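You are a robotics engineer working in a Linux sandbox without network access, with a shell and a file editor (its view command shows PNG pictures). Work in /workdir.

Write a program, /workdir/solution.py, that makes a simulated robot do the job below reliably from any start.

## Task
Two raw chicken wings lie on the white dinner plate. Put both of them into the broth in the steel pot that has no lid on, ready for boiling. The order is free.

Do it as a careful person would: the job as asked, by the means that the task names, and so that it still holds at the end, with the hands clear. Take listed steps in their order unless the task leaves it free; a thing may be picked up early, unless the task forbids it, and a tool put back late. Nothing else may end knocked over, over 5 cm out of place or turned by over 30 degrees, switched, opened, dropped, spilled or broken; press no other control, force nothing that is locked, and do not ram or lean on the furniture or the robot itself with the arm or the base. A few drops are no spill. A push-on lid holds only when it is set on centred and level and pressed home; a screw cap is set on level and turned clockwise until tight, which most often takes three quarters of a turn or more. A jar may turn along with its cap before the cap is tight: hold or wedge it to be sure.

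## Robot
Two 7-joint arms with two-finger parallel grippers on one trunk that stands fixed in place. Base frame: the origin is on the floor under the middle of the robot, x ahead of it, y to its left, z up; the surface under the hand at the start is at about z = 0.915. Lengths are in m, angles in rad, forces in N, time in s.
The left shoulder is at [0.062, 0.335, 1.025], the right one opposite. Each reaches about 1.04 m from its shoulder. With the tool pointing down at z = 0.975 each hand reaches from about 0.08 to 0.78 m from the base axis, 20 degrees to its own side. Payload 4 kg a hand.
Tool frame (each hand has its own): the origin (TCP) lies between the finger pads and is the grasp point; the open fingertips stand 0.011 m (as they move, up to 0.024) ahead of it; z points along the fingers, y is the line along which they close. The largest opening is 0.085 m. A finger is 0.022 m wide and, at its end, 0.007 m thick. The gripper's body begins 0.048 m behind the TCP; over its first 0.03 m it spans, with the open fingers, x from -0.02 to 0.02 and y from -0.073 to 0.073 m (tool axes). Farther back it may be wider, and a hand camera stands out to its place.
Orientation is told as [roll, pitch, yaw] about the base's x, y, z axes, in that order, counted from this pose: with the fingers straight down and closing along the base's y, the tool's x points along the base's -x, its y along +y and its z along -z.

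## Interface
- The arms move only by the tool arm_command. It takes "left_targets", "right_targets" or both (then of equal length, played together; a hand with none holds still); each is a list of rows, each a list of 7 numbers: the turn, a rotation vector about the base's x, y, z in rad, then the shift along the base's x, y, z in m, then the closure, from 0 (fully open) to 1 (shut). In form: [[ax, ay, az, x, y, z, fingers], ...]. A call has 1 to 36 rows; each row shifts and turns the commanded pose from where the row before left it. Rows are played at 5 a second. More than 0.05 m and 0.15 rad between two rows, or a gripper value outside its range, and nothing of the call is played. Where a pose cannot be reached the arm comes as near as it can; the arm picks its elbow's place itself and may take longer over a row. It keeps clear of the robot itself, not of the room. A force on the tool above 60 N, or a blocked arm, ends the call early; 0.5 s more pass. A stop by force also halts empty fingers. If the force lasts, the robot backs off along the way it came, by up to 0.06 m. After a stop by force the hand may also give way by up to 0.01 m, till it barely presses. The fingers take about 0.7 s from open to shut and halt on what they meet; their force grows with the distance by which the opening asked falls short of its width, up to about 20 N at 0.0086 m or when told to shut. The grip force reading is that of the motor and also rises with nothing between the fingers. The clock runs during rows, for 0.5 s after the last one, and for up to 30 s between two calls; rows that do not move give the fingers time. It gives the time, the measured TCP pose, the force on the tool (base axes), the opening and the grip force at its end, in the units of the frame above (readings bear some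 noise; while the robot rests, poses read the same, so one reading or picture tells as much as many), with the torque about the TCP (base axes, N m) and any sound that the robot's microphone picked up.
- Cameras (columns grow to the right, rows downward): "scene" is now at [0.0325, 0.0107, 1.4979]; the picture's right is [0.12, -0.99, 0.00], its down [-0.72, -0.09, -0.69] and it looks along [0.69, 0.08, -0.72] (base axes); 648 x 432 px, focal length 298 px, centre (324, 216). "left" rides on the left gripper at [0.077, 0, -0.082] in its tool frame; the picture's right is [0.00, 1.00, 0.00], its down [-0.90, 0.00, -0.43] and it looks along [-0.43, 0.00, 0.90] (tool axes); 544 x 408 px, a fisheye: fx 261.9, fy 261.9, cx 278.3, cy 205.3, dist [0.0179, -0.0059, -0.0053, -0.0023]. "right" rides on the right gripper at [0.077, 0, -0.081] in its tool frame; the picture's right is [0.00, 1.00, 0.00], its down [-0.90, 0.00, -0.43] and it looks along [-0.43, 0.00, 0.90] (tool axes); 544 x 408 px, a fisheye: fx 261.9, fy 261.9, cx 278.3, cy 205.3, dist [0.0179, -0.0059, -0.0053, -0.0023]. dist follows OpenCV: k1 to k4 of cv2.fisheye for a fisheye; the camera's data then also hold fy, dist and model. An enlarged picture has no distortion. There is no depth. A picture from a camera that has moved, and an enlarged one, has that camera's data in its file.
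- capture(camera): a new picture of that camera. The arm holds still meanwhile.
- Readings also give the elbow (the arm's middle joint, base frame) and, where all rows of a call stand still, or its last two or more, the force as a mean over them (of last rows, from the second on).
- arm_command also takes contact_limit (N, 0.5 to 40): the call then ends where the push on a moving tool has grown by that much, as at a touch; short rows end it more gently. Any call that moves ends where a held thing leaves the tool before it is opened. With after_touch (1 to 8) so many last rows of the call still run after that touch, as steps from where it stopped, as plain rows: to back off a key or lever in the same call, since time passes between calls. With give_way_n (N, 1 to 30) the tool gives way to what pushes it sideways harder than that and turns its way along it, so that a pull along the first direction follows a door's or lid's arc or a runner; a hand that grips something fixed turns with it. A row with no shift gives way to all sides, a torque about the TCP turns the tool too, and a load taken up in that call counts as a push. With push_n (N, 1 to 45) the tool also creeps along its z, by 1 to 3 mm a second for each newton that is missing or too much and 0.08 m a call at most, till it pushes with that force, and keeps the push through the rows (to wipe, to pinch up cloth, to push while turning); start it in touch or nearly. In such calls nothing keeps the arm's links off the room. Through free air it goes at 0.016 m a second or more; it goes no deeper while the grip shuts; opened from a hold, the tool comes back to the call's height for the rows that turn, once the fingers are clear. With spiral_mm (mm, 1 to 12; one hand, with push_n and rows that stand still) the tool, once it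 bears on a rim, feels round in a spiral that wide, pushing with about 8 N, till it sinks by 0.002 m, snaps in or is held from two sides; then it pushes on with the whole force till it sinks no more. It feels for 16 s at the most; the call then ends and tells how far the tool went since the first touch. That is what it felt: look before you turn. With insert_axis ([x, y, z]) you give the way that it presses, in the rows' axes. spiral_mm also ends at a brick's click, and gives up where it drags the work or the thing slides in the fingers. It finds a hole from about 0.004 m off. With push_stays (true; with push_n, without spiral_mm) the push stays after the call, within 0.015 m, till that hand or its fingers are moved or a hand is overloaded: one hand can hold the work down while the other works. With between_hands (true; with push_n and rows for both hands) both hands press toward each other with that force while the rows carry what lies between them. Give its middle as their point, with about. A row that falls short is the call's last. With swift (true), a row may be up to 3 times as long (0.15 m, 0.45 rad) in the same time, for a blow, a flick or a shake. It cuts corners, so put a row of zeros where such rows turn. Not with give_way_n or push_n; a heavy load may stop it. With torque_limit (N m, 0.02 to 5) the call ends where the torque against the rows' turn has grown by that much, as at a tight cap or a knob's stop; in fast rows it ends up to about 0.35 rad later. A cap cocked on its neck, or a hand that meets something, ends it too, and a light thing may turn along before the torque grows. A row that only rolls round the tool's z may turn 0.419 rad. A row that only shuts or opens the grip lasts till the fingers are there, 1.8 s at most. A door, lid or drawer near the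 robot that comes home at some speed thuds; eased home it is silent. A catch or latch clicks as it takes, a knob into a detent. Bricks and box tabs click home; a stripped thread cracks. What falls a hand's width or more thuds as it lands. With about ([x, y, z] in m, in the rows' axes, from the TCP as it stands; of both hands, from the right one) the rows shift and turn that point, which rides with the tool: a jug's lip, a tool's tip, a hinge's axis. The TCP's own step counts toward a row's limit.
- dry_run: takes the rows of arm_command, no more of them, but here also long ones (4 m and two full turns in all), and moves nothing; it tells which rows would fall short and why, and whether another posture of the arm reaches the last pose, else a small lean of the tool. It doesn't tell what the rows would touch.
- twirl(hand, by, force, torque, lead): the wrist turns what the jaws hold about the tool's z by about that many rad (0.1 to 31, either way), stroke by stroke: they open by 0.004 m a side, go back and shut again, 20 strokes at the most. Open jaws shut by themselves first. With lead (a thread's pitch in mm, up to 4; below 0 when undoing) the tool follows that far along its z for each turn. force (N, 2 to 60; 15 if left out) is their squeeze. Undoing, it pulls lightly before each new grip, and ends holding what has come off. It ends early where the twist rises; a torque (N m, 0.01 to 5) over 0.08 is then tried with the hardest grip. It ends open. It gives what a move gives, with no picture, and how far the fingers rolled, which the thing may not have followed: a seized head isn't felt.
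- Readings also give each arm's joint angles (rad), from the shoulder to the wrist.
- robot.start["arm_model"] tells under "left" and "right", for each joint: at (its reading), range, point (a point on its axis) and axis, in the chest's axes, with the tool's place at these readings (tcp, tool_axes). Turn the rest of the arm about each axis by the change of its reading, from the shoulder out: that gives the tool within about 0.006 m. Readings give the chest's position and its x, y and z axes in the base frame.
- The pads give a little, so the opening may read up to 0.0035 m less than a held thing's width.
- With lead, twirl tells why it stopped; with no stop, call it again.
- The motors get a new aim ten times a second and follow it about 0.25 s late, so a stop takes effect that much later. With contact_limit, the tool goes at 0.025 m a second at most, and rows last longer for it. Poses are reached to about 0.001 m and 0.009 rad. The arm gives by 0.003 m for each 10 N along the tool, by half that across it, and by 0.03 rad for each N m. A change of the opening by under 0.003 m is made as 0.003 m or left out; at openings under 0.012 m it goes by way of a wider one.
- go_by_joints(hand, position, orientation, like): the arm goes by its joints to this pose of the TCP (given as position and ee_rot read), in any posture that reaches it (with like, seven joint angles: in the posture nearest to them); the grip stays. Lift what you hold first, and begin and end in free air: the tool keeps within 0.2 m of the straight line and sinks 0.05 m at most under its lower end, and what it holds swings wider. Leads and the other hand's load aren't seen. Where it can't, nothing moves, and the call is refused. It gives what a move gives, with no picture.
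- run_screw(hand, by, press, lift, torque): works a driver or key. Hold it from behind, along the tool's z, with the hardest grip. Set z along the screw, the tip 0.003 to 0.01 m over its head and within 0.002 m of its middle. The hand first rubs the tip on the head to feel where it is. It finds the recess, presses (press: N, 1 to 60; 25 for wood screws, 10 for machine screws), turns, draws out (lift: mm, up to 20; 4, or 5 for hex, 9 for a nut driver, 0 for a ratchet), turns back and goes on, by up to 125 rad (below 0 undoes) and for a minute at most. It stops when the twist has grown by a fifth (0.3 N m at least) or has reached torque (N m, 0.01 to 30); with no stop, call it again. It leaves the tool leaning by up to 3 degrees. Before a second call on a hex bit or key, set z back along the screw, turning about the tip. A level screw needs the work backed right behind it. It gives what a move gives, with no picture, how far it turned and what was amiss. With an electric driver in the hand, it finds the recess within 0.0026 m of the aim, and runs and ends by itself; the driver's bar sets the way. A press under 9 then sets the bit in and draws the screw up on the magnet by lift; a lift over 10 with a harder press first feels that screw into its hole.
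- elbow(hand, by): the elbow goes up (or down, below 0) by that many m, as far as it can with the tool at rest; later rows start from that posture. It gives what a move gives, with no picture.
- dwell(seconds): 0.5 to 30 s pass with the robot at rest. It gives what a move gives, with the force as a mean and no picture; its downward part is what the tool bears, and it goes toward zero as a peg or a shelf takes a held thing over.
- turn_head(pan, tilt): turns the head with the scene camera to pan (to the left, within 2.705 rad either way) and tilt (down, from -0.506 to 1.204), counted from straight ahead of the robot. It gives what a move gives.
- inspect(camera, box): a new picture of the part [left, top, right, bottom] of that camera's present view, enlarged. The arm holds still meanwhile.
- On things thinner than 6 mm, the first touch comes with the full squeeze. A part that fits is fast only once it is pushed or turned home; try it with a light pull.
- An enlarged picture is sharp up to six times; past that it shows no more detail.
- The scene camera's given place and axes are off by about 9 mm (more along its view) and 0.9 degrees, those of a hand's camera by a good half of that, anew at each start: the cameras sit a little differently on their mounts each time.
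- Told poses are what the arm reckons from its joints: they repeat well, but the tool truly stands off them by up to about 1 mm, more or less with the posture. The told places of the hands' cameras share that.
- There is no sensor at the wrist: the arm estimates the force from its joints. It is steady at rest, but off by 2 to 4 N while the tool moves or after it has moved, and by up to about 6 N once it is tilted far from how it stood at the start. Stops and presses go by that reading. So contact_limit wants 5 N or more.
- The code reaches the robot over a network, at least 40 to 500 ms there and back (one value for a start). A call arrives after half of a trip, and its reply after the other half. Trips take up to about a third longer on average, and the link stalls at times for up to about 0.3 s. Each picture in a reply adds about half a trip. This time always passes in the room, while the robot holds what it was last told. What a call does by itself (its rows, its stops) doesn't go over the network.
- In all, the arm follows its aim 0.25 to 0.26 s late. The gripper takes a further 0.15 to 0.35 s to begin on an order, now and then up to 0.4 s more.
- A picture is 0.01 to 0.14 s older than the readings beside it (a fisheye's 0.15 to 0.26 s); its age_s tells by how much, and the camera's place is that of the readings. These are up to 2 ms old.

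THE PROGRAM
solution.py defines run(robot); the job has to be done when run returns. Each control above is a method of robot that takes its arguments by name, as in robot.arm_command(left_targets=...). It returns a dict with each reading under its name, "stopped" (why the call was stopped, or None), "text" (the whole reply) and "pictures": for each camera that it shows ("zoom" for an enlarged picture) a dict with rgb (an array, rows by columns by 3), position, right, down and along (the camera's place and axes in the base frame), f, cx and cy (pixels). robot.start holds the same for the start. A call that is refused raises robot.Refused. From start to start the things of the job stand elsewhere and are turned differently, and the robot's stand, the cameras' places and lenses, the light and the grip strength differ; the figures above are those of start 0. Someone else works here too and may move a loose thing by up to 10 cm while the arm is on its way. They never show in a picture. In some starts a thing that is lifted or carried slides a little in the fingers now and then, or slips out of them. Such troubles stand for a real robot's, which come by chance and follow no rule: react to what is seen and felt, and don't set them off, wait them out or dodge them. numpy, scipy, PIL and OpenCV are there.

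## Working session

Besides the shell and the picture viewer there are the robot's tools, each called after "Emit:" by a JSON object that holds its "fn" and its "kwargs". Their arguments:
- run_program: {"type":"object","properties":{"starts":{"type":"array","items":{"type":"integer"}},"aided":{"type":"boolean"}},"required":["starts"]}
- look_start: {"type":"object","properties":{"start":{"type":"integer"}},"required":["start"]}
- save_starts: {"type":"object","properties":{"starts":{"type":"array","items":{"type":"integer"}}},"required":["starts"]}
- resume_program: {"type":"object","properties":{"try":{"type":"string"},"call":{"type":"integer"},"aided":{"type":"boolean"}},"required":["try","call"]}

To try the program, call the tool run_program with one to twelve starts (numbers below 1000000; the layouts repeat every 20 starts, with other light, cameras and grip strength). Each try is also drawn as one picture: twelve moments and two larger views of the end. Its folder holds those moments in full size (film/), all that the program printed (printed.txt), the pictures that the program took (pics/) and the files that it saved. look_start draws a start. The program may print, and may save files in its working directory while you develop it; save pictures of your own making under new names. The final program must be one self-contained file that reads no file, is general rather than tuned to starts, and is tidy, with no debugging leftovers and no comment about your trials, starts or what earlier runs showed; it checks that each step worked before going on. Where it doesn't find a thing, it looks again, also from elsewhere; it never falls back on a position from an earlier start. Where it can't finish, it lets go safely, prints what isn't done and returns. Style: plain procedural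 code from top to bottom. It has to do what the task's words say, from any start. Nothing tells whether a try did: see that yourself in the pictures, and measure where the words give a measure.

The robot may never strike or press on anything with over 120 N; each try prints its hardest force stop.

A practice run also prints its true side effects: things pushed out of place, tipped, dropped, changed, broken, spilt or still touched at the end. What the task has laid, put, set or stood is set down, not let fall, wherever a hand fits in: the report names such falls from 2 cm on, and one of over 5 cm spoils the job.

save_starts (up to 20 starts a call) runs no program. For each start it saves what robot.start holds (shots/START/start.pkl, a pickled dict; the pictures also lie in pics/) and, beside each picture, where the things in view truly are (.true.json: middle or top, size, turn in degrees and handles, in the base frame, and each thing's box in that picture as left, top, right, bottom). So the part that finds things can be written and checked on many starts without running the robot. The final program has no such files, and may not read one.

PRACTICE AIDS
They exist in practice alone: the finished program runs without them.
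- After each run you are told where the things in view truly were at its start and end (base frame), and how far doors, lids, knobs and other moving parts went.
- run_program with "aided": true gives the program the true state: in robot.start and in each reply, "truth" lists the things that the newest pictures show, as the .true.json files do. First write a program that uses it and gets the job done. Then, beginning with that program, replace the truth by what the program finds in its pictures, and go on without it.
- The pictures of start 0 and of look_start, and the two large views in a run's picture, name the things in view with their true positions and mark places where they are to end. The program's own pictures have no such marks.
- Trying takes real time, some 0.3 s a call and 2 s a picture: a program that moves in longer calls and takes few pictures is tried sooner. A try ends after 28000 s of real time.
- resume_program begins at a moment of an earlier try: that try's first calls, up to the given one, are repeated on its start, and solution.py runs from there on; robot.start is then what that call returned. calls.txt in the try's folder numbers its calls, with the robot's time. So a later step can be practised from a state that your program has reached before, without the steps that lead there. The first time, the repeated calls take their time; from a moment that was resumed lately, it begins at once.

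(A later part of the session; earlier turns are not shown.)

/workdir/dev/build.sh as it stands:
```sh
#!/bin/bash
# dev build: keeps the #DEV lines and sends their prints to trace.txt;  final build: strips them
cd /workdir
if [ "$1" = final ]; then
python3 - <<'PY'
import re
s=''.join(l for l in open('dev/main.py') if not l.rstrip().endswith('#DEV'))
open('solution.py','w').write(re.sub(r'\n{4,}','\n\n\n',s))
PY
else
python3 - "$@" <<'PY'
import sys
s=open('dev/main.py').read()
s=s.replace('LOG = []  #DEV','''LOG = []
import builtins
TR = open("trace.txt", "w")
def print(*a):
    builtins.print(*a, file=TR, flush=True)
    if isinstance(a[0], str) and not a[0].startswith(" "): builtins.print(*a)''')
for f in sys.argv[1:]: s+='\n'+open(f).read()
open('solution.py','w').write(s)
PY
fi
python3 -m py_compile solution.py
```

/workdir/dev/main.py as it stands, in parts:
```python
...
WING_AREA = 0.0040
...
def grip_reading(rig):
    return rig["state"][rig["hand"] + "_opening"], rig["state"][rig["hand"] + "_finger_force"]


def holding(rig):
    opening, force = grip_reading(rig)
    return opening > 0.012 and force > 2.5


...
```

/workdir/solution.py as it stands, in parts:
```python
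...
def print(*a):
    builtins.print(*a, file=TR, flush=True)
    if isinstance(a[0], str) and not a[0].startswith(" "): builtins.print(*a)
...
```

Emit:
{"fn": "run_program", "kwargs": {"starts": [101,102,103,104,105,106,107,108]}}

```text
start 101: the program ran to its end; ended at 243 s after 135 calls; force stops 0; side effects: none; picture: runs/040_start101/film.png
truly, at the start (base frame, m): chicken wing middle [0.414, -0.12, 0.938]; stock pot middle [0.68, 0.033, 1.003], turned -90.0 degrees; chicken wing middle [0.317, -0.122, 0.936]; dinner plate middle [0.36, -0.12, 0.927], turned -90.0 degrees; salt canister lid middle [0.789, 0.327, 1.06], turned -28.0 degrees; trivet middle [0.62, 0.64, 0.924], turned -90.0 degrees; red salt canister middle [0.789, 0.327, 0.989], turned -28.0 degrees
truly, at the end (base frame, m): stock pot middle [0.68, 0.033, 1.003], turned -90.0 degrees; foam meat tray middle [0.592, -0.318, 0.938], turned -114.0 degrees; soaked meat pad middle [0.588, -0.318, 0.923], its own corners [[0.578, -0.167, 0.921], [0.468, -0.4, 0.921], [0.595, -0.463, 0.926], [0.704, -0.232, 0.924]], 100% lying open; dinner plate middle [0.36, -0.12, 0.927], turned -90.0 degrees; salt canister lid middle [0.789, 0.327, 1.06], turned -28.0 degrees
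truly, parts that move: top pantry drawers pan drawer slides from 0 (shut) to 475 (open) mm: 0 at the start, 0 to 0 on the way, 0 at the end; left rear knob turns from 180 (shut) to 0 (open) degrees: 180 at the start, 180 to 180 on the way, 180 at the end; left front knob turns from 180 (shut) to 0 (open) degrees: 180 at the start, 180 to 180 on the way, 180 at the end; middle pantry drawers pan drawer slides from 0 (shut) to 475 (open) mm: 0 at the start, 0 to 0 on the way, 0 at the end; timer start button slides from 0 (shut) to 4 (open) mm: -0 at the start, -0 to -0 on the way, -0 at the end
TEST drop at 0.36 [ 0.443 -0.049  1.2  ]
TEST drop at 0.58 [ 0.536 -0.014  1.201]
Both wings lie in the broth.

start 102: the program ran to its end; ended at 186 s after 107 calls; force stops 0; side effects: none; picture: runs/040_start102/film.png
truly, at the start (base frame, m): chicken wing middle [0.414, -0.07, 0.938]; stock pot middle [0.68, 0.083, 1.003], turned -90.0 degrees; chicken wing middle [0.317, -0.072, 0.936]; dinner plate middle [0.36, -0.07, 0.927], turned -90.0 degrees; salt canister lid middle [0.789, 0.377, 1.06], turned -28.0 degrees; red salt canister middle [0.789, 0.377, 0.989], turned -28.0 degrees
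truly, at the end (base frame, m): stock pot middle [0.68, 0.083, 1.003], turned -90.0 degrees; salt canister lid middle [0.789, 0.377, 1.06], turned -28.0 degrees; foam meat tray middle [0.623, -0.231, 0.938], turned -97.0 degrees; soaked meat pad middle [0.622, -0.233, 0.922], its own corners [[0.566, -0.091, 0.921], [0.529, -0.347, 0.921], [0.669, -0.37, 0.928], [0.708, -0.118, 0.925]], 100% lying open; dinner plate middle [0.36, -0.07, 0.927], turned -90.0 degrees
truly, parts that move: top pantry drawers pan drawer slides from 0 (shut) to 475 (open) mm: 0 at the start, 0 to 0 on the way, 0 at the end; left rear knob turns from 180 (shut) to 0 (open) degrees: 180 at the start, 180 to 180 on the way, 180 at the end; left front knob turns from 180 (shut) to 0 (open) degrees: 180 at the start, 180 to 180 on the way, 180 at the end; middle pantry drawers pan drawer slides from 0 (shut) to 475 (open) mm: 0 at the start, 0 to 0 on the way, 0 at the end; timer start button slides from 0 (shut) to 4 (open) mm: -0 at the start, -0 to -0 on the way, -0 at the end
TEST drop at 0.27 [ 0.412 -0.014  1.2  ]
TEST drop at 0.27 [ 0.464 -0.014  1.199]
Both wings lie in the broth.

start 103: the program ran to its end; ended at 223 s after 110 calls; force stops 0; side effects: none; picture: runs/040_start103/film.png
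truly, at the start (base frame, m): chicken wing middle [0.414, -0.02, 0.938]; stock pot middle [0.68, 0.133, 1.003], turned -90.0 degrees; chicken wing middle [0.317, -0.022, 0.936]; foam meat tray middle [0.623, -0.181, 0.938], turned -97.0 degrees; soaked meat pad middle [0.622, -0.183, 0.922], its own corners [[0.566, -0.041, 0.921], [0.529, -0.297, 0.921], [0.669, -0.32, 0.928], [0.708, -0.068, 0.925]], 100% lying open; dinner plate middle [0.36, -0.02, 0.927], turned -90.0 degrees; tongs middle [0.656, -0.545, 0.93], turned 0.0 degrees; salt canister lid middle [0.789, 0.427, 1.06], turned -28.0 degrees; top pantry drawers pan drawer middle [0.447, -0.08, 0.782], slid to 0.0 (shut 0.0, open 0.475)
truly, at the end (base frame, m): stock pot middle [0.68, 0.133, 1.003], turned -90.0 degrees; salt canister lid middle [0.789, 0.427, 1.06], turned -28.0 degrees; dinner plate middle [0.36, -0.02, 0.927], turned -90.0 degrees; tongs middle [0.656, -0.545, 0.93], turned 0.0 degrees
truly, parts that move: top pantry drawers pan drawer slides from 0 (shut) to 475 (open) mm: 0 at the start, 0 to 0 on the way, 0 at the end; left rear knob turns from 180 (shut) to 0 (open) degrees: 180 at the start, 180 to 180 on the way, 180 at the end; left front knob turns from 180 (shut) to 0 (open) degrees: 180 at the start, 180 to 180 on the way, 180 at the end; middle pantry drawers pan drawer slides from 0 (shut) to 475 (open) mm: 0 at the start, 0 to 0 on the way, 0 at the end; timer start button slides from 0 (shut) to 4 (open) mm: -0 at the start, -0 to -0 on the way, -0 at the end
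TEST drop at 0.54 [0.501 0.076 1.199]
TEST drop at 0.42 [0.528 0.165 1.2  ]
Both wings lie in the broth.

start 104: the program ran to its end; ended at 337 s after 154 calls; force stops 0; side effects: none; picture: runs/040_start104/film.png
truly, at the start (base frame, m): chicken wing middle [0.414, -0.12, 0.938]; stock pot middle [0.68, 0.033, 1.003], turned -90.0 degrees; chicken wing middle [0.317, -0.122, 0.936]; dinner plate middle [0.36, -0.12, 0.927], turned -90.0 degrees; salt canister lid middle [0.789, 0.327, 1.06], turned -28.0 degrees; trivet middle [0.62, 0.64, 0.924], turned -90.0 degrees; red salt canister middle [0.789, 0.327, 0.989], turned -28.0 degrees
truly, at the end (base frame, m): stock pot middle [0.68, 0.033, 1.003], turned -90.0 degrees; foam meat tray middle [0.605, -0.302, 0.938], turned -110.0 degrees; soaked meat pad middle [0.601, -0.302, 0.923], its own corners [[0.58, -0.152, 0.921], [0.487, -0.393, 0.921], [0.618, -0.447, 0.927], [0.71, -0.209, 0.924]], 100% lying open; dinner plate middle [0.36, -0.12, 0.927], turned -90.0 degrees; salt canister lid middle [0.789, 0.327, 1.06], turned -28.0 degrees
truly, parts that move: top pantry drawers pan drawer slides from 0 (shut) to 475 (open) mm: 0 at the start, 0 to 0 on the way, 0 at the end; left rear knob turns from 180 (shut) to 0 (open) degrees: 180 at the start, 180 to 180 on the way, 180 at the end; left front knob turns from 180 (shut) to 0 (open) degrees: 180 at the start, 180 to 180 on the way, 180 at the end; timer start button slides from 0 (shut) to 4 (open) mm: -0 at the start, -0 to -0 on the way, -0 at the end; middle pantry drawers pan drawer slides from 0 (shut) to 475 (open) mm: 0 at the start, 0 to 0 on the way, 0 at the end
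TEST drop at 0.52 [ 0.495 -0.023  1.199]
TEST drop at 0.4 [0.533 0.076 1.199]
Both wings lie in the broth.

start 105: the program ran to its end; ended at 196 s after 103 calls; force stops 0; side effects: none; picture: runs/040_start105/film.png
truly, at the start (base frame, m): chicken wing middle [0.414, -0.07, 0.938]; stock pot middle [0.68, 0.083, 1.003], turned -90.0 degrees; chicken wing middle [0.317, -0.072, 0.936]; dinner plate middle [0.36, -0.07, 0.927], turned -90.0 degrees; foam meat tray middle [0.623, -0.231, 0.938], turned -97.0 degrees; soaked meat pad middle [0.622, -0.233, 0.922], its own corners [[0.566, -0.091, 0.921], [0.529, -0.347, 0.921], [0.669, -0.37, 0.928], [0.708, -0.118, 0.925]], 100% lying open; top pantry drawers pan drawer middle [0.447, -0.13, 0.782], slid to 0.0 (shut 0.0, open 0.475); tongs middle [0.656, -0.595, 0.93], turned 0.0 degrees
truly, at the end (base frame, m): stock pot middle [0.68, 0.083, 1.003], turned -90.0 degrees; salt canister lid middle [0.789, 0.377, 1.06], turned -28.0 degrees; foam meat tray middle [0.623, -0.231, 0.938], turned -97.0 degrees; soaked meat pad middle [0.622, -0.233, 0.922], its own corners [[0.566, -0.091, 0.921], [0.529, -0.347, 0.921], [0.669, -0.37, 0.928], [0.708, -0.118, 0.925]], 100% lying open; dinner plate middle [0.36, -0.07, 0.927], turned -90.0 degrees
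truly, parts that move: top pantry drawers pan drawer slides from 0 (shut) to 475 (open) mm: 0 at the start, 0 to 0 on the way, 0 at the end; left rear knob turns from 180 (shut) to 0 (open) degrees: 180 at the start, 180 to 180 on the way, 180 at the end; left front knob turns from 180 (shut) to 0 (open) degrees: 180 at the start, 180 to 180 on the way, 180 at the end; middle pantry drawers pan drawer slides from 0 (shut) to 475 (open) mm: 0 at the start, 0 to 0 on the way, 0 at the end; timer start button slides from 0 (shut) to 4 (open) mm: -0 at the start, -0 to -0 on the way, -0 at the end
TEST drop at 0.2 [ 0.392 -0.02   1.2  ]
TEST drop at 0.47 [0.51  0.013 1.2  ]
Both wings lie in the broth.

start 106: the program ran to its end; ended at 265 s after 144 calls; force stops 0; side effects: none; picture: runs/040_start106/film.png
truly, at the start (base frame, m): chicken wing middle [0.414, -0.02, 0.938]; stock pot middle [0.68, 0.133, 1.003], turned -90.0 degrees; chicken wing middle [0.317, -0.022, 0.936]; foam meat tray middle [0.623, -0.181, 0.938], turned -97.0 degrees; soaked meat pad middle [0.622, -0.183, 0.922], its own corners [[0.566, -0.041, 0.921], [0.529, -0.297, 0.921], [0.669, -0.32, 0.928], [0.708, -0.068, 0.925]], 100% lying open; dinner plate middle [0.36, -0.02, 0.927], turned -90.0 degrees; tongs middle [0.656, -0.545, 0.93], turned 0.0 degrees; salt canister lid middle [0.789, 0.427, 1.06], turned -28.0 degrees; top pantry drawers pan drawer middle [0.447, -0.08, 0.782], slid to 0.0 (shut 0.0, open 0.475)
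truly, at the end (base frame, m): stock pot middle [0.68, 0.133, 1.003], turned -90.0 degrees; salt canister lid middle [0.789, 0.427, 1.06], turned -28.0 degrees; dinner plate middle [0.36, -0.02, 0.927], turned -90.0 degrees; tongs middle [0.656, -0.545, 0.93], turned 0.0 degrees
truly, parts that move: top pantry drawers pan drawer slides from 0 (shut) to 475 (open) mm: 0 at the start, 0 to 0 on the way, 0 at the end; left rear knob turns from 180 (shut) to 0 (open) degrees: 180 at the start, 180 to 180 on the way, 180 at the end; left front knob turns from 180 (shut) to 0 (open) degrees: 180 at the start, 180 to 180 on the way, 180 at the end; middle pantry drawers pan drawer slides from 0 (shut) to 475 (open) mm: 0 at the start, 0 to 0 on the way, 0 at the end; timer start button slides from 0 (shut) to 4 (open) mm: -0 at the start, -0 to -0 on the way, -0 at the end
TEST drop at 0.38 [0.449 0.053 1.199]
TEST drop at 0.4 [0.559 0.24  1.2  ]
Both wings lie in the broth.

start 107: the program ran to its end; ended at 198 s after 106 calls; force stops 0; side effects: none; picture: runs/040_start107/film.png
truly, at the start (base frame, m): chicken wing middle [0.414, -0.12, 0.938]; stock pot middle [0.68, 0.033, 1.003], turned -90.0 degrees; chicken wing middle [0.317, -0.122, 0.936]; salt canister lid middle [0.789, 0.327, 1.06], turned -28.0 degrees; red salt canister middle [0.789, 0.327, 0.989], turned -28.0 degrees; dinner plate middle [0.36, -0.12, 0.927], turned -90.0 degrees; trivet middle [0.62, 0.64, 0.924], turned -90.0 degrees; blue ceramic salt pig middle [0.895, 0.341, 0.996], turned -90.0 degrees
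truly, at the end (base frame, m): stock pot middle [0.68, 0.033, 1.003], turned -90.0 degrees; dinner plate middle [0.36, -0.12, 0.927], turned -90.0 degrees; foam meat tray middle [0.623, -0.281, 0.938], turned -97.0 degrees; soaked meat pad middle [0.622, -0.283, 0.922], its own corners [[0.566, -0.141, 0.921], [0.529, -0.397, 0.921], [0.669, -0.42, 0.928], [0.708, -0.168, 0.925]], 100% lying open; salt canister lid middle [0.789, 0.327, 1.06], turned -28.0 degrees
truly, parts that move: top pantry drawers pan drawer slides from 0 (shut) to 475 (open) mm: 0 at the start, 0 to 0 on the way, 0 at the end; left rear knob turns from 180 (shut) to 0 (open) degrees: 180 at the start, 180 to 180 on the way, 180 at the end; left front knob turns from 180 (shut) to 0 (open) degrees: 180 at the start, 180 to 180 on the way, 180 at the end; middle pantry drawers pan drawer slides from 0 (shut) to 475 (open) mm: 0 at the start, 0 to 0 on the way, 0 at the end; timer start button slides from 0 (shut) to 4 (open) mm: -0 at the start, -0 to -0 on the way, -0 at the end
TEST drop at 0.28 [ 0.414 -0.06   1.199]
TEST drop at 0.35 [0.494 0.078 1.199]
Both wings lie in the broth.

start 108: the program ran to its end; ended at 153 s after 74 calls; force stops 0; side effects: wing was dropped, not set down; chicken wing was let fall 25 cm into its place; picture: runs/040_start108/film.png
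truly, at the start (base frame, m): chicken wing middle [0.414, -0.07, 0.938]; stock pot middle [0.68, 0.083, 1.003], turned -90.0 degrees; chicken wing middle [0.317, -0.072, 0.936]; dinner plate middle [0.36, -0.07, 0.927], turned -90.0 degrees; foam meat tray middle [0.623, -0.231, 0.938], turned -97.0 degrees; soaked meat pad middle [0.622, -0.233, 0.922], its own corners [[0.566, -0.091, 0.921], [0.529, -0.347, 0.921], [0.669, -0.37, 0.928], [0.708, -0.118, 0.925]], 100% lying open; top pantry drawers pan drawer middle [0.447, -0.13, 0.782], slid to 0.0 (shut 0.0, open 0.475); salt canister lid middle [0.789, 0.377, 1.06], turned -28.0 degrees; tongs middle [0.656, -0.595, 0.93], turned 0.0 degrees; red salt canister middle [0.789, 0.377, 0.989], turned -28.0 degrees
truly, at the end (base frame, m): stock pot middle [0.68, 0.083, 1.003], turned -90.0 degrees; salt canister lid middle [0.789, 0.377, 1.06], turned -28.0 degrees; foam meat tray middle [0.623, -0.231, 0.938], turned -97.0 degrees; soaked meat pad middle [0.622, -0.233, 0.922], its own corners [[0.566, -0.091, 0.921], [0.529, -0.347, 0.921], [0.669, -0.37, 0.928], [0.708, -0.118, 0.925]], 100% lying open; dinner plate middle [0.36, -0.07, 0.927], turned -90.0 degrees
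truly, parts that move: top pantry drawers pan drawer slides from 0 (shut) to 475 (open) mm: 0 at the start, 0 to 0 on the way, 0 at the end; left rear knob turns from 180 (shut) to 0 (open) degrees: 180 at the start, 180 to 180 on the way, 180 at the end; left front knob turns from 180 (shut) to 0 (open) degrees: 180 at the start, 180 to 180 on the way, 180 at the end; middle pantry drawers pan drawer slides from 0 (shut) to 475 (open) mm: 0 at the start, 0 to 0 on the way, 0 at the end; timer start button slides from 0 (shut) to 4 (open) mm: -0 at the start, -0 to -0 on the way, -0 at the end
TEST drop at 0.49 [0.488 0.017 1.2  ]
TEST drop at 0.54 [0.561 0.068 1.2  ]
Both wings lie in the broth.
```

```bash
cd /workdir && grep -n "TEST\|thud\|in pot\|grasp\|slide\|set down\|out of reach\|joints" runs/040_start108/trace.txt | cut -c1-150; grep -c thud runs/040_*/trace.txt; grep -c "joints after" runs/040_*/trace.txt; grep "out of reach" runs/040_*/trace.txt | cut -c1-260; grep -A7 "slide" runs/040_start101/trace.txt | cut -c1-140
```

```text
9:   in pot []
14:   grasp 8.68 [ 0.326 -0.051  0.947  1.658  0.     0.   ] 0.043 0.054
19:   grasp 9.14 [ 0.326 -0.056  0.946  1.571  0.     0.   ] 0.043 0.0545
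30:TEST drop at 0.49 [0.488 0.017 1.2  ]
31:52.7 fingers [ 0.488  0.017  1.2    2.158  0.183 -0.078] [-1.2, -1.3, -0.1] 0.08 0.0806 0.0  [('heard', 'thud')]
35:   in pot []
40:   grasp 10.75 [ 0.418 -0.07   0.955  1.745  0.     0.   ] 0.055 0.071
45:   grasp 10.8 [ 0.412 -0.068  0.953  1.571  0.     0.   ] 0.056 0.072
60:   set down [0.016 0.032] -0.35 0.28 gap 0.01 hand 0.017 wall 0.035
69:   in pot [(array([0.706, 0.114]), 44)]
76:   grasp 8.12 [0.489 0.056 0.942 0.524 0.346 0.2  ] 0.04 0.054
86:TEST drop at 0.54 [0.561 0.068 1.2  ]
87:139.7 fingers [ 0.561  0.068  1.2    1.738  0.203 -0.094] [-0.5, -0.4, 0.0] 0.08 0.0803 0.0  [('heard', 'thud')]
91:   in pot [(array([0.655, 0.043]), 45), (array([0.706, 0.114]), 44)]
runs/040_start101/trace.txt:0
runs/040_start102/trace.txt:2
runs/040_start103/trace.txt:2
runs/040_start104/trace.txt:2
runs/040_start105/trace.txt:2
runs/040_start106/trace.txt:2
runs/040_start107/trace.txt:2
runs/040_start108/trace.txt:2
runs/040_start101/trace.txt:0
runs/040_start102/trace.txt:0
runs/040_start103/trace.txt:0
runs/040_start104/trace.txt:0
runs/040_start105/trace.txt:0
runs/040_start106/trace.txt:0
runs/040_start107/trace.txt:0
runs/040_start108/trace.txt:0
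   slide [ 0.537 -0.092  0.944  0.839  0.457  0.389] [-0.04   0.069]
177.2 move [ 0.514 -0.11   1.024  0.838  0.462  0.392] [-0.6, 0.7, -1.0] 0.0 0.0 26.0  
178.4 move [ 0.537 -0.091  0.985  0.836  0.458  0.388] [0.7, -0.2, -1.0] 0.0 0.0 25.8  
181.0 move [ 0.538 -0.091  0.953  0.841  0.463  0.388] [-0.4, 0.0, 0.1] 0.0 0.0 25.8 stopped in row 9 (left hand): the force on the tool cha
185.0 move [ 0.497 -0.024  0.948  0.84   0.46   0.386] [-0.1, -1.3, 3.5] 0.0 0.0 25.7  
187.5 move [ 0.455 -0.059  1.026  0.84   0.46   0.386] [-0.1, 1.6, -0.4] 0.0 0.0 25.8  
190.7 move [ 0.339 -0.087  1.152  2.161  0.002 -0.007] [-0.3, 1.1, -1.6] 0.085 0.085 0.1  
   plate ring 0.84 [ 0.361 -0.12 ] [217. 177. 132.]
```

```bash
cd /workdir && dev/build.sh final && wc -l solution.py && grep -n "DEV\|pickle\|open(\|LOG\|note(\|print(" solution.py; python3 -m pyflakes solution.py 2>&1 | head; awk 'length>120{print FILENAME": "FNR": "length}' solution.py
python3 - <<'E'
import ast,re
s=open('/workdir/solution.py').read(); t=ast.parse(s)
names=[n.name for n in t.body if isinstance(n,ast.FunctionDef)]+[x.id for n in t.body if isinstance(n,ast.Assign) for x in ast.walk(n.targets[0]) if isinstance(x,ast.Name)]
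print('unused:',[n for n in names if len(re.findall(r'\b'+n+r'\b',s))<2])
for f in t.body:
    if isinstance(f,ast.FunctionDef):
        st={x.id for x in ast.walk(f) if isinstance(x,ast.Name) and isinstance(x.ctx,ast.Store)}|{a.arg for a in f.args.args}
        ld={x.id for x in ast.walk(f) if isinstance(x,ast.Name) and isinstance(x.ctx,ast.Load)}
        if st-ld-{'_'}: print(f.name,st-ld)
E
sed -n 300,400p solution.py
```

```text
878 solution.py
189:            print("The wrist stays flipped; going on with it as it is.")
493:def shifts_to_open(rig, place, light):
522:    for level in shifts_to_open(rig, place, light):
877:        print(f"The hand could not be taken clear ({refusal}).")
878:    print(f"Not done: {undone}." if undone else "Both wings lie in the broth.")
python3.13: No module named pyflakes
solution.py: 367: 122
unused: ['run']
squeeze {'opening', '_'}


def find_pot(picture, centre, half, pitch, white):
    """Centre of the open pot's rim, or None. It is dark inside, where a lid would be light."""
    for score, xy, colour in find_rings(picture, centre, half, POT_RIM_Z, (POT_INNER_R, POT_OUTER_R + 0.001), pitch):
        if score > 0.28 and colour.mean() < 0.45 * white.mean():
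            return xy
    return None


def fit_camera_error(picture, pose, opening):
    """The hand camera's mounting error, from the outline of the dark fingertips against the plate,
    and how well that outline fits (1 at best)."""
    inner, outer, edge = opening / 2, opening / 2 + FINGER_THICKNESS, FINGER_WIDTH / 2
    tip = fingertips(opening)[0, 2]
    outline = [((edge, inner, tip), (-edge, inner, tip), (0, -0.7, 0.4)),
               ((edge, inner, tip), (edge, outer, tip), (0.5, 0, 0.7)),
               ((edge, outer, tip), (edge, outer, tip - 0.012), (0, 0.8, 0))]
    points = np.concatenate([np.linspace(start, end, 8)[1:-1] for start, end, _ in outline])
    outward = np.repeat([direction for _, _, direction in outline], 6, axis=0)
    points, outward = (np.r_[half, half * [1, -1, 1]] for half in (points, outward))
    red = cv2.GaussianBlur(picture["rgb"][..., 0].astype(np.float32), (0, 0), 0.7)
    bright = np.clip((red / np.percentile(red, 90) - 0.3) / 0.4, 0, 1)
    best = np.zeros(4)
    for step, count, rolls, margin in ((0.0015, 15, (0,), 0.002), (0.0005, 6, np.arange(-6, 7) * 0.005, 0.001)):
        shifts = best[:3] + (np.indices([2 * count + 1] * 3).reshape(3, -1).T - count) * step
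        best_contrast = -np.inf
        for roll in rolls:
            rolled = corrected(picture, np.array([0, 0, 0, roll]))
            values = []
            for side in (margin, -margin):
                samples = to_base(pose, points + side * outward) - (shifts @ camera_axes(picture))[:, None]
                col, row, _ = project(rolled, samples)
                values.append(ndimage.map_coordinates(bright, [row, col], order=1))
            contrast = (values[0] - values[1]).mean(1)
            if contrast.max() > best_contrast:
                best, best_contrast = np.r_[shifts[contrast.argmax()], roll], contrast.max()
    return best, best_contrast


def patches(mask, pitch, least_area):
    """The connected parts of a mask that are large enough."""
    labels, count = ndimage.label(mask)
    sizes = np.bincount(labels.ravel())
    return [labels == k for k in range(1, count + 1) if sizes[k] * pitch ** 2 >= least_area]


def find_wings(picture, rig, centre, half):
    """The places that each wing outside the pot covers. A wing is redder than the plate. Beside the
    plate it also has to be yellower than the meat tray's pad and to stand out from the dark counter."""
    pitch = 0.001
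    rgb, xy, seen = top_view(picture, centre, half, WING_Z, pitch)
    red, green, blue = np.moveaxis(np.log((cv2.GaussianBlur(rgb, (0, 0), 1.2) + 3) / (rig["white"] + 3)), -1, 0)
    redness, yellowness = red - green, cv2.GaussianBlur(green - blue, (0, 0), 3)
    plate = norm(xy - rig["plate"]) < PLATE_R + 0.003
    for z in np.linspace(WING_Z, POT_RIM_Z, 8):
        seen &= norm(raised(picture, xy, z) - rig["pot"]) > POT_OUTER_R
    skin = seen & (red > -1.2) & (redness > np.where(red > -0.6, 0.11, 0.19)) & (redness < 0.6)
    counter = np.where(plate | (blue > -0.35), red.min(), cv2.GaussianBlur(red, (0, 0), 4))
    counter = ndimage.grey_opening(counter, round(0.08 / pitch))
    skin &= plate | ((yellowness > 0.05) & (red > counter + 0.45) & (xy[..., 0] > COUNTER_FRONT_X))
    skin = cv2.morphologyEx(skin.astype(np.uint8), cv2.MORPH_CLOSE, disc(0.002 / pitch))
    skin = cv2.morphologyEx(ndimage.binary_fill_holes(skin).astype(np.uint8), cv2.MORPH_OPEN, disc(0.004 / pitch))
    wings = []
    for patch in patches(skin, pitch, 0.45 * WING_AREA):
        around = abs(ndimage.distance_transform_edt(~patch) * pitch - 0.006) < 0.002
        stands_out = np.mean((plate | (red < np.median(red[patch]) - 0.3))[around]) > 0.6
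        sized = patch.sum() * pitch ** 2 < 2.7 * WING_AREA and ndimage.distance_transform_edt(patch).max() * pitch > 0.013
        coloured = 0.15 < np.median(redness[patch]) < 0.45 and np.mean((plate | (yellowness > 0.115))[patch]) > 0.5
        if stands_out and sized and coloured:
            height = max(WING_Z, np.median(support_height(rig, xy[patch])) + 0.015)
            wings.append(raised(picture, xy[patch], height))
    return wings


def find_light_things(picture, rig, centre):
    """The places round a centre that white things other than the plate cover, such as the meat tray."""
    rgb, xy, seen = top_view(picture, centre, 0.35, TRAY_RIM_Z, 0.005)
    light = ndimage.binary_opening(seen & (rgb[..., 2] > 0.65 * rig["white"][2]), np.ones((2, 2)))
    return xy[light & (norm(xy - rig["plate"]) > PLATE_R + 0.015)]


def find_wings_in_pot(picture, pot):
    """The places that wings cover in the broth, where they are lighter and pinker than the floor."""
    pitch = 0.002
    rgb, xy, _ = top_view(picture, pot, 0.14, WING_Z, pitch)
    floor = norm(xy - pot) < POT_INNER_R - 0.005
    red, green, blue = np.moveaxis(np.log(cv2.GaussianBlur(rgb, (0, 0), 1.3) + 3), -1, 0)
    pink = red - 2 * green + blue
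    lighter = cv2.morphologyEx(np.ascontiguousarray(red), cv2.MORPH_TOPHAT, disc(0.03 / pitch))
    flesh = floor & (lighter + 4 * (pink - np.percentile(pink[floor], 35)) > 0.42)
    flesh = cv2.morphologyEx(flesh.astype(np.uint8), cv2.MORPH_OPEN, disc(0.005 / pitch))
    wings = [xy[patch] - pot for patch in patches(flesh, pitch, 0.3 * WING_AREA)]
    count = sum(2 if len(wing) * pitch ** 2 > 1.45 * WING_AREA else 1 for wing in wings)
    return np.concatenate(wings + [np.zeros((0, 2))]), count


# ---------------------------------------------------------------- planning

def support_height(rig, xy):
    return np.interp(norm(xy - rig["plate"]), *PLATE_PROFILE)
```

```bash
cd /workdir && sed -n '/^def pick_up/,$p' solution.py
```

```text
def pick_up(robot, rig, wing):
    """Look closely at a wing, pinch it and lift it a little. Gives the grasp, or None.
    A wing that has no room for that is slid into the open instead."""
    picture, wing, others = look_at_wing(robot, rig, wing)
    if wing is None:
        return None
    grasp = None if under_rim(rig, wing) else plan_grasp(rig, wing, others)
    if grasp is None:
        stroke = plan_slide(picture, rig, wing)
        if stroke:
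            slide(robot, rig, *stroke)
        else:
            rig["strokes"].clear()
        return None
    start, goal, back = pose_now(rig), grasp["pose"], backward(grasp["pose"])
    on_rim = on_plate(rig, wing.mean(0)) and norm(wing - rig["plate"]).max() > PLATE_R - 0.01
    rig["opening"] = grasp["opening"]
    if not (travel(robot, rig, goal + 0.10 * back) and move(robot, rig, [goal + 0.065 * back], 0.02)):
        rig["unreached_yaws"].append(goal[3])
        travel(robot, rig, start)
        return None
    later, _ = nearest_wing(hand_picture(robot, rig), rig, wing.mean(0))
    if still_there(wing, later, goal[:2]) and lower_to(robot, rig, goal):
        if in_well(rig, goal):
            draw_off_wall(robot, rig, grasp)
        set_fingers(robot, rig, 0.8 * grasp["width"])
        squeeze(robot, rig)
        for lift in (0.025, 0.075):
            if holding(rig) and squeeze(robot, rig):
                move(robot, rig, [pose_now(rig) + lift * back], lift / 4)
        if holding(rig) and squeeze(robot, rig):
            if not (on_rim and plate_came_along(robot, rig)):
                return grasp
            move(robot, rig, [goal + 0.004 * back], 0.01)
        set_fingers(robot, rig, grasp["opening"])
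    rig["failed_grips"].append((goal[:2], goal[3]))
    move(robot, rig, [goal + 0.10 * back], 0.02)
    return None


def lay_in_pot(robot, rig, grasp):
    """Carry the wing to the pot, lower it until it rests on the floor, let go and come out."""
    avoid = []
    for attempt in range(4):
        if look_at_pot(robot, rig) is None or not squeeze(robot, rig):
            return
        way = plan_set_down(rig, grasp, avoid)
        if way is None:
            return
        hover, top = pose_now(rig), reaching(rig, way[0][:2], TRAVEL_Z - 0.02, way[0][3], way[0][4:])
        if not move(robot, rig, [top, way[0]], 0.025):
            avoid.append(way[3])
            move(robot, rig, [hover])
            continue
        pot = find_pot(hand_picture(robot, rig), rig["pot"], 0.3, 0.0015, 2 * rig["white"])
        if pot is not None and norm(pot - rig["pot"]) > 0.007:
            move(robot, rig, [top])
            continue
        if move(robot, rig, way[1:3], 0.01, contact_limit=8):
            move(robot, rig, [way[3] - [0, 0, 0.005, 0, 0, 0]], 0.005, contact_limit=6)
        if holding(rig) and pose_now(rig)[2] < POT_FLOOR_Z + (0.045 if attempt < 2 else 0.07):
            set_fingers(robot, rig, grasp["width"] + 0.008)
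        avoid.append(way[3])
        move(robot, rig, [pose for pose in way[::-1] if pose[2] > pose_now(rig)[2] + 0.02] + [top], 0.015)
        if not holding(rig):
            return


def put_back(robot, rig, place):
    """Set the wing that is in the hand down at a place on the plate or the counter."""
    here = pose_now(rig)
    yaw = here[3] + bearing(rig["hand"], place) - bearing(rig["hand"], here)
    above, low = (reaching(rig, place, z, yaw) for z in (1.04, support_height(rig, place) + 0.024))
    if travel(robot, rig, above) and holding(rig):
        move(robot, rig, [low], 0.005, contact_limit=6)
        if pose_now(rig)[2] < low[2] + 0.045:
            set_fingers(robot, rig, grip_reading(rig)[0] + 0.025)
        move(robot, rig, [above], 0.02)


def next_wing(rig, wings):
    """Wings in the plate's well go first, and of these the more spread one, which needs more room."""
    return max(wings, key=lambda wing: (in_well(rig, wing.mean(0)), min(cv2.minAreaRect(np.float32(wing))[1])))


def do_job(robot, rig):
    """Gives None when both wings lie in the broth, else what is left undone."""
    if not survey(robot, rig):
        return "the plate and the open pot were not found, no wing was moved"
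    hand = rig["hand"] = "left" if rig["pot"][1] > -0.03 else "right"
    rig["state"] = robot.go_by_joints(hand=hand, position=[0.34, 0.36 * SIDE[hand], 1.22],
                                      orientation=[0, 0, np.pi], like=ELBOW_UP)
    calibrate(robot, rig)
    if rig["white"] is None:
        return "the hand camera did not find the plate, no wing was moved"
    count, pot_seen = 0, False
    for _ in range(MOST_ROUNDS):
        rig["opening"] = FULL_OPENING
        unflip_wrist(robot, rig)
        if not pot_seen:
            picture = look_at_pot(robot, rig)
            if picture is None:
                survey(robot, rig)
                continue
            rig["in_pot"], count = find_wings_in_pot(picture, rig["pot"])
        wings = wings_at_plate(robot, rig)
        if count >= 2 and not any(on_plate(rig, wing.mean(0)) for wing in wings):
            return None
        wings = wings or wings_on_the_way(robot, rig)
        grasp = pick_up(robot, rig, next_wing(rig, wings)) if wings else None
        pot_seen = bool(wings)
        if grasp is None:
            continue
        # A grip taken on the plate's rim is shallow: such a wing is set down in the well and gripped anew.
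        shallow = grasp["pose"][2] > WING_Z + 0.012 and not in_well(rig, grasp["pose"])
        if not shallow:
            lay_in_pot(robot, rig, grasp)
            pot_seen = False
        if holding(rig):
            put_back(robot, rig, rig["plate"] if shallow else grasp["pose"][:2])
        if holding(rig):
            return "a wing could not be set down in the pot"
    return f"only {count} of the two wings could be seen in the broth"


def run(robot):
    rig = {"state": robot.start, "hand": None, "opening": FULL_OPENING, "camera_error": np.zeros(4),
           "white": None, "failed_grips": [], "unreached_yaws": [], "strokes": []}
    try:
        undone = do_job(robot, rig)
    except robot.Refused as refusal:
        undone = f"the robot refused a call ({refusal})"
    try:
        if rig["hand"]:
            if holding(rig):
                put_back(robot, rig, rig["plate"])
            travel(robot, rig, reaching(rig, (0.38, 0.33 * SIDE[rig["hand"]]), TRAVEL_Z))
    except robot.Refused as refusal:
        print(f"The hand could not be taken clear ({refusal}).")
    print(f"Not done: {undone}." if undone else "Both wings lie in the broth.")
```

```bash
cd /workdir && python3 - <<'E'
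p='dev/main.py'
s=open(p).read()
def rep(a,b):
    global s
    assert s.count(a)==1,(a,s.count(a))
    s=s.replace(a,b)
rep('''        opening, force = grip_reading(rig)
        if force > 0.8''','''        _, force = grip_reading(rig)
        if force > 0.8''')
rep('''        sized = patch.sum() * pitch ** 2 < 2.7 * WING_AREA and ndimage.distance_transform_edt(patch).max() * pitch > 0.013
''','''        thickness = 2 * ndimage.distance_transform_edt(patch).max() * pitch
        sized = patch.sum() * pitch ** 2 < 2.7 * WING_AREA and thickness > 0.026
''')
s=s.replace('shifts_to_open','freeing_shifts')
open(p,'w').write(s)
E
dev/build.sh final && cp solution.py dev/final_v2.py && md5sum solution.py && awk 'length>120' solution.py | wc -l && grep -c "open(" solution.py; sed -n 1,42p solution.py
```

```text
52f5ffd375bb3573c9d515f2bf978ba4  solution.py
0
0
"""Put the two chicken wings from the dinner plate into the broth of the open pot.

A pose is [x, y, z, yaw, lean_x, lean_y]: the TCP, the turn about the fingers, and the angle
by which the fingers point away from straight down, toward the base's x and y.
"""
import cv2
import numpy as np
from scipy import ndimage
from scipy.spatial import KDTree
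from scipy.spatial.transform import Rotation

# Sizes of the things (m); heights are in the base frame.
COUNTER_Z, COUNTER_FRONT_X = 0.915, 0.22
PLATE_R, PLATE_Z = 0.134, 0.939
PLATE_PROFILE = ([0.070, 0.090, PLATE_R, PLATE_R + 0.001], [0.922, 0.936, 0.940, COUNTER_Z])
POT_INNER_R, POT_OUTER_R, POT_HANDLE_R = 0.113, 0.128, 0.165
POT_FLOOR_Z, POT_RIM_Z = 0.922, 1.090
TRAY_RIM_Z = 0.960
WING_Z = 0.938
WING_AREA = 0.0040

# The robot.
SIDE = {"left": 1, "right": -1}
UPPER_ARM, FOREARM, WRIST_TO_TCP = 0.420, 0.314, 0.310
LEAST_SPAN, MOST_SPAN = 0.255, 0.700
FULL_OPENING = 0.085
FINGER_WIDTH, FINGER_THICKNESS = 0.022, 0.007
ELBOW_UP = [0.0, 0.1, 0.0, 1.1, 0.0, 1.9, 0.0]
TRAVEL_Z = 1.20
GRIP_FORCE = 13.0
FAIR_GRIP_MERIT = 7.0
MOST_ROUNDS = 16

# Outer points of knuckles, hand camera, rear box, wrist module and wrist, in tool axes.
HAND_POINTS = np.array(
    [(x, s * y, z) for s in (1, -1) for x, y, z in [
        (0.02, 0.062, -0.02), (-0.02, 0.062, -0.02), (0.02, 0.075, -0.05), (-0.02, 0.075, -0.05),
        (0.02, 0.075, -0.09), (-0.02, 0.075, -0.09), (0.092, 0.018, -0.065), (0.107, 0.018, -0.09),
        (-0.062, 0.02, -0.06), (-0.062, 0.02, -0.10), (0.085, 0.045, -0.12), (0.085, 0.045, -0.15)]]
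    + [(0.045 * np.cos(a), 0.045 * np.sin(a), z)
       for a in np.arange(8) * np.pi / 4 for z in (-0.12, -0.16, -0.20, -0.24)])
```

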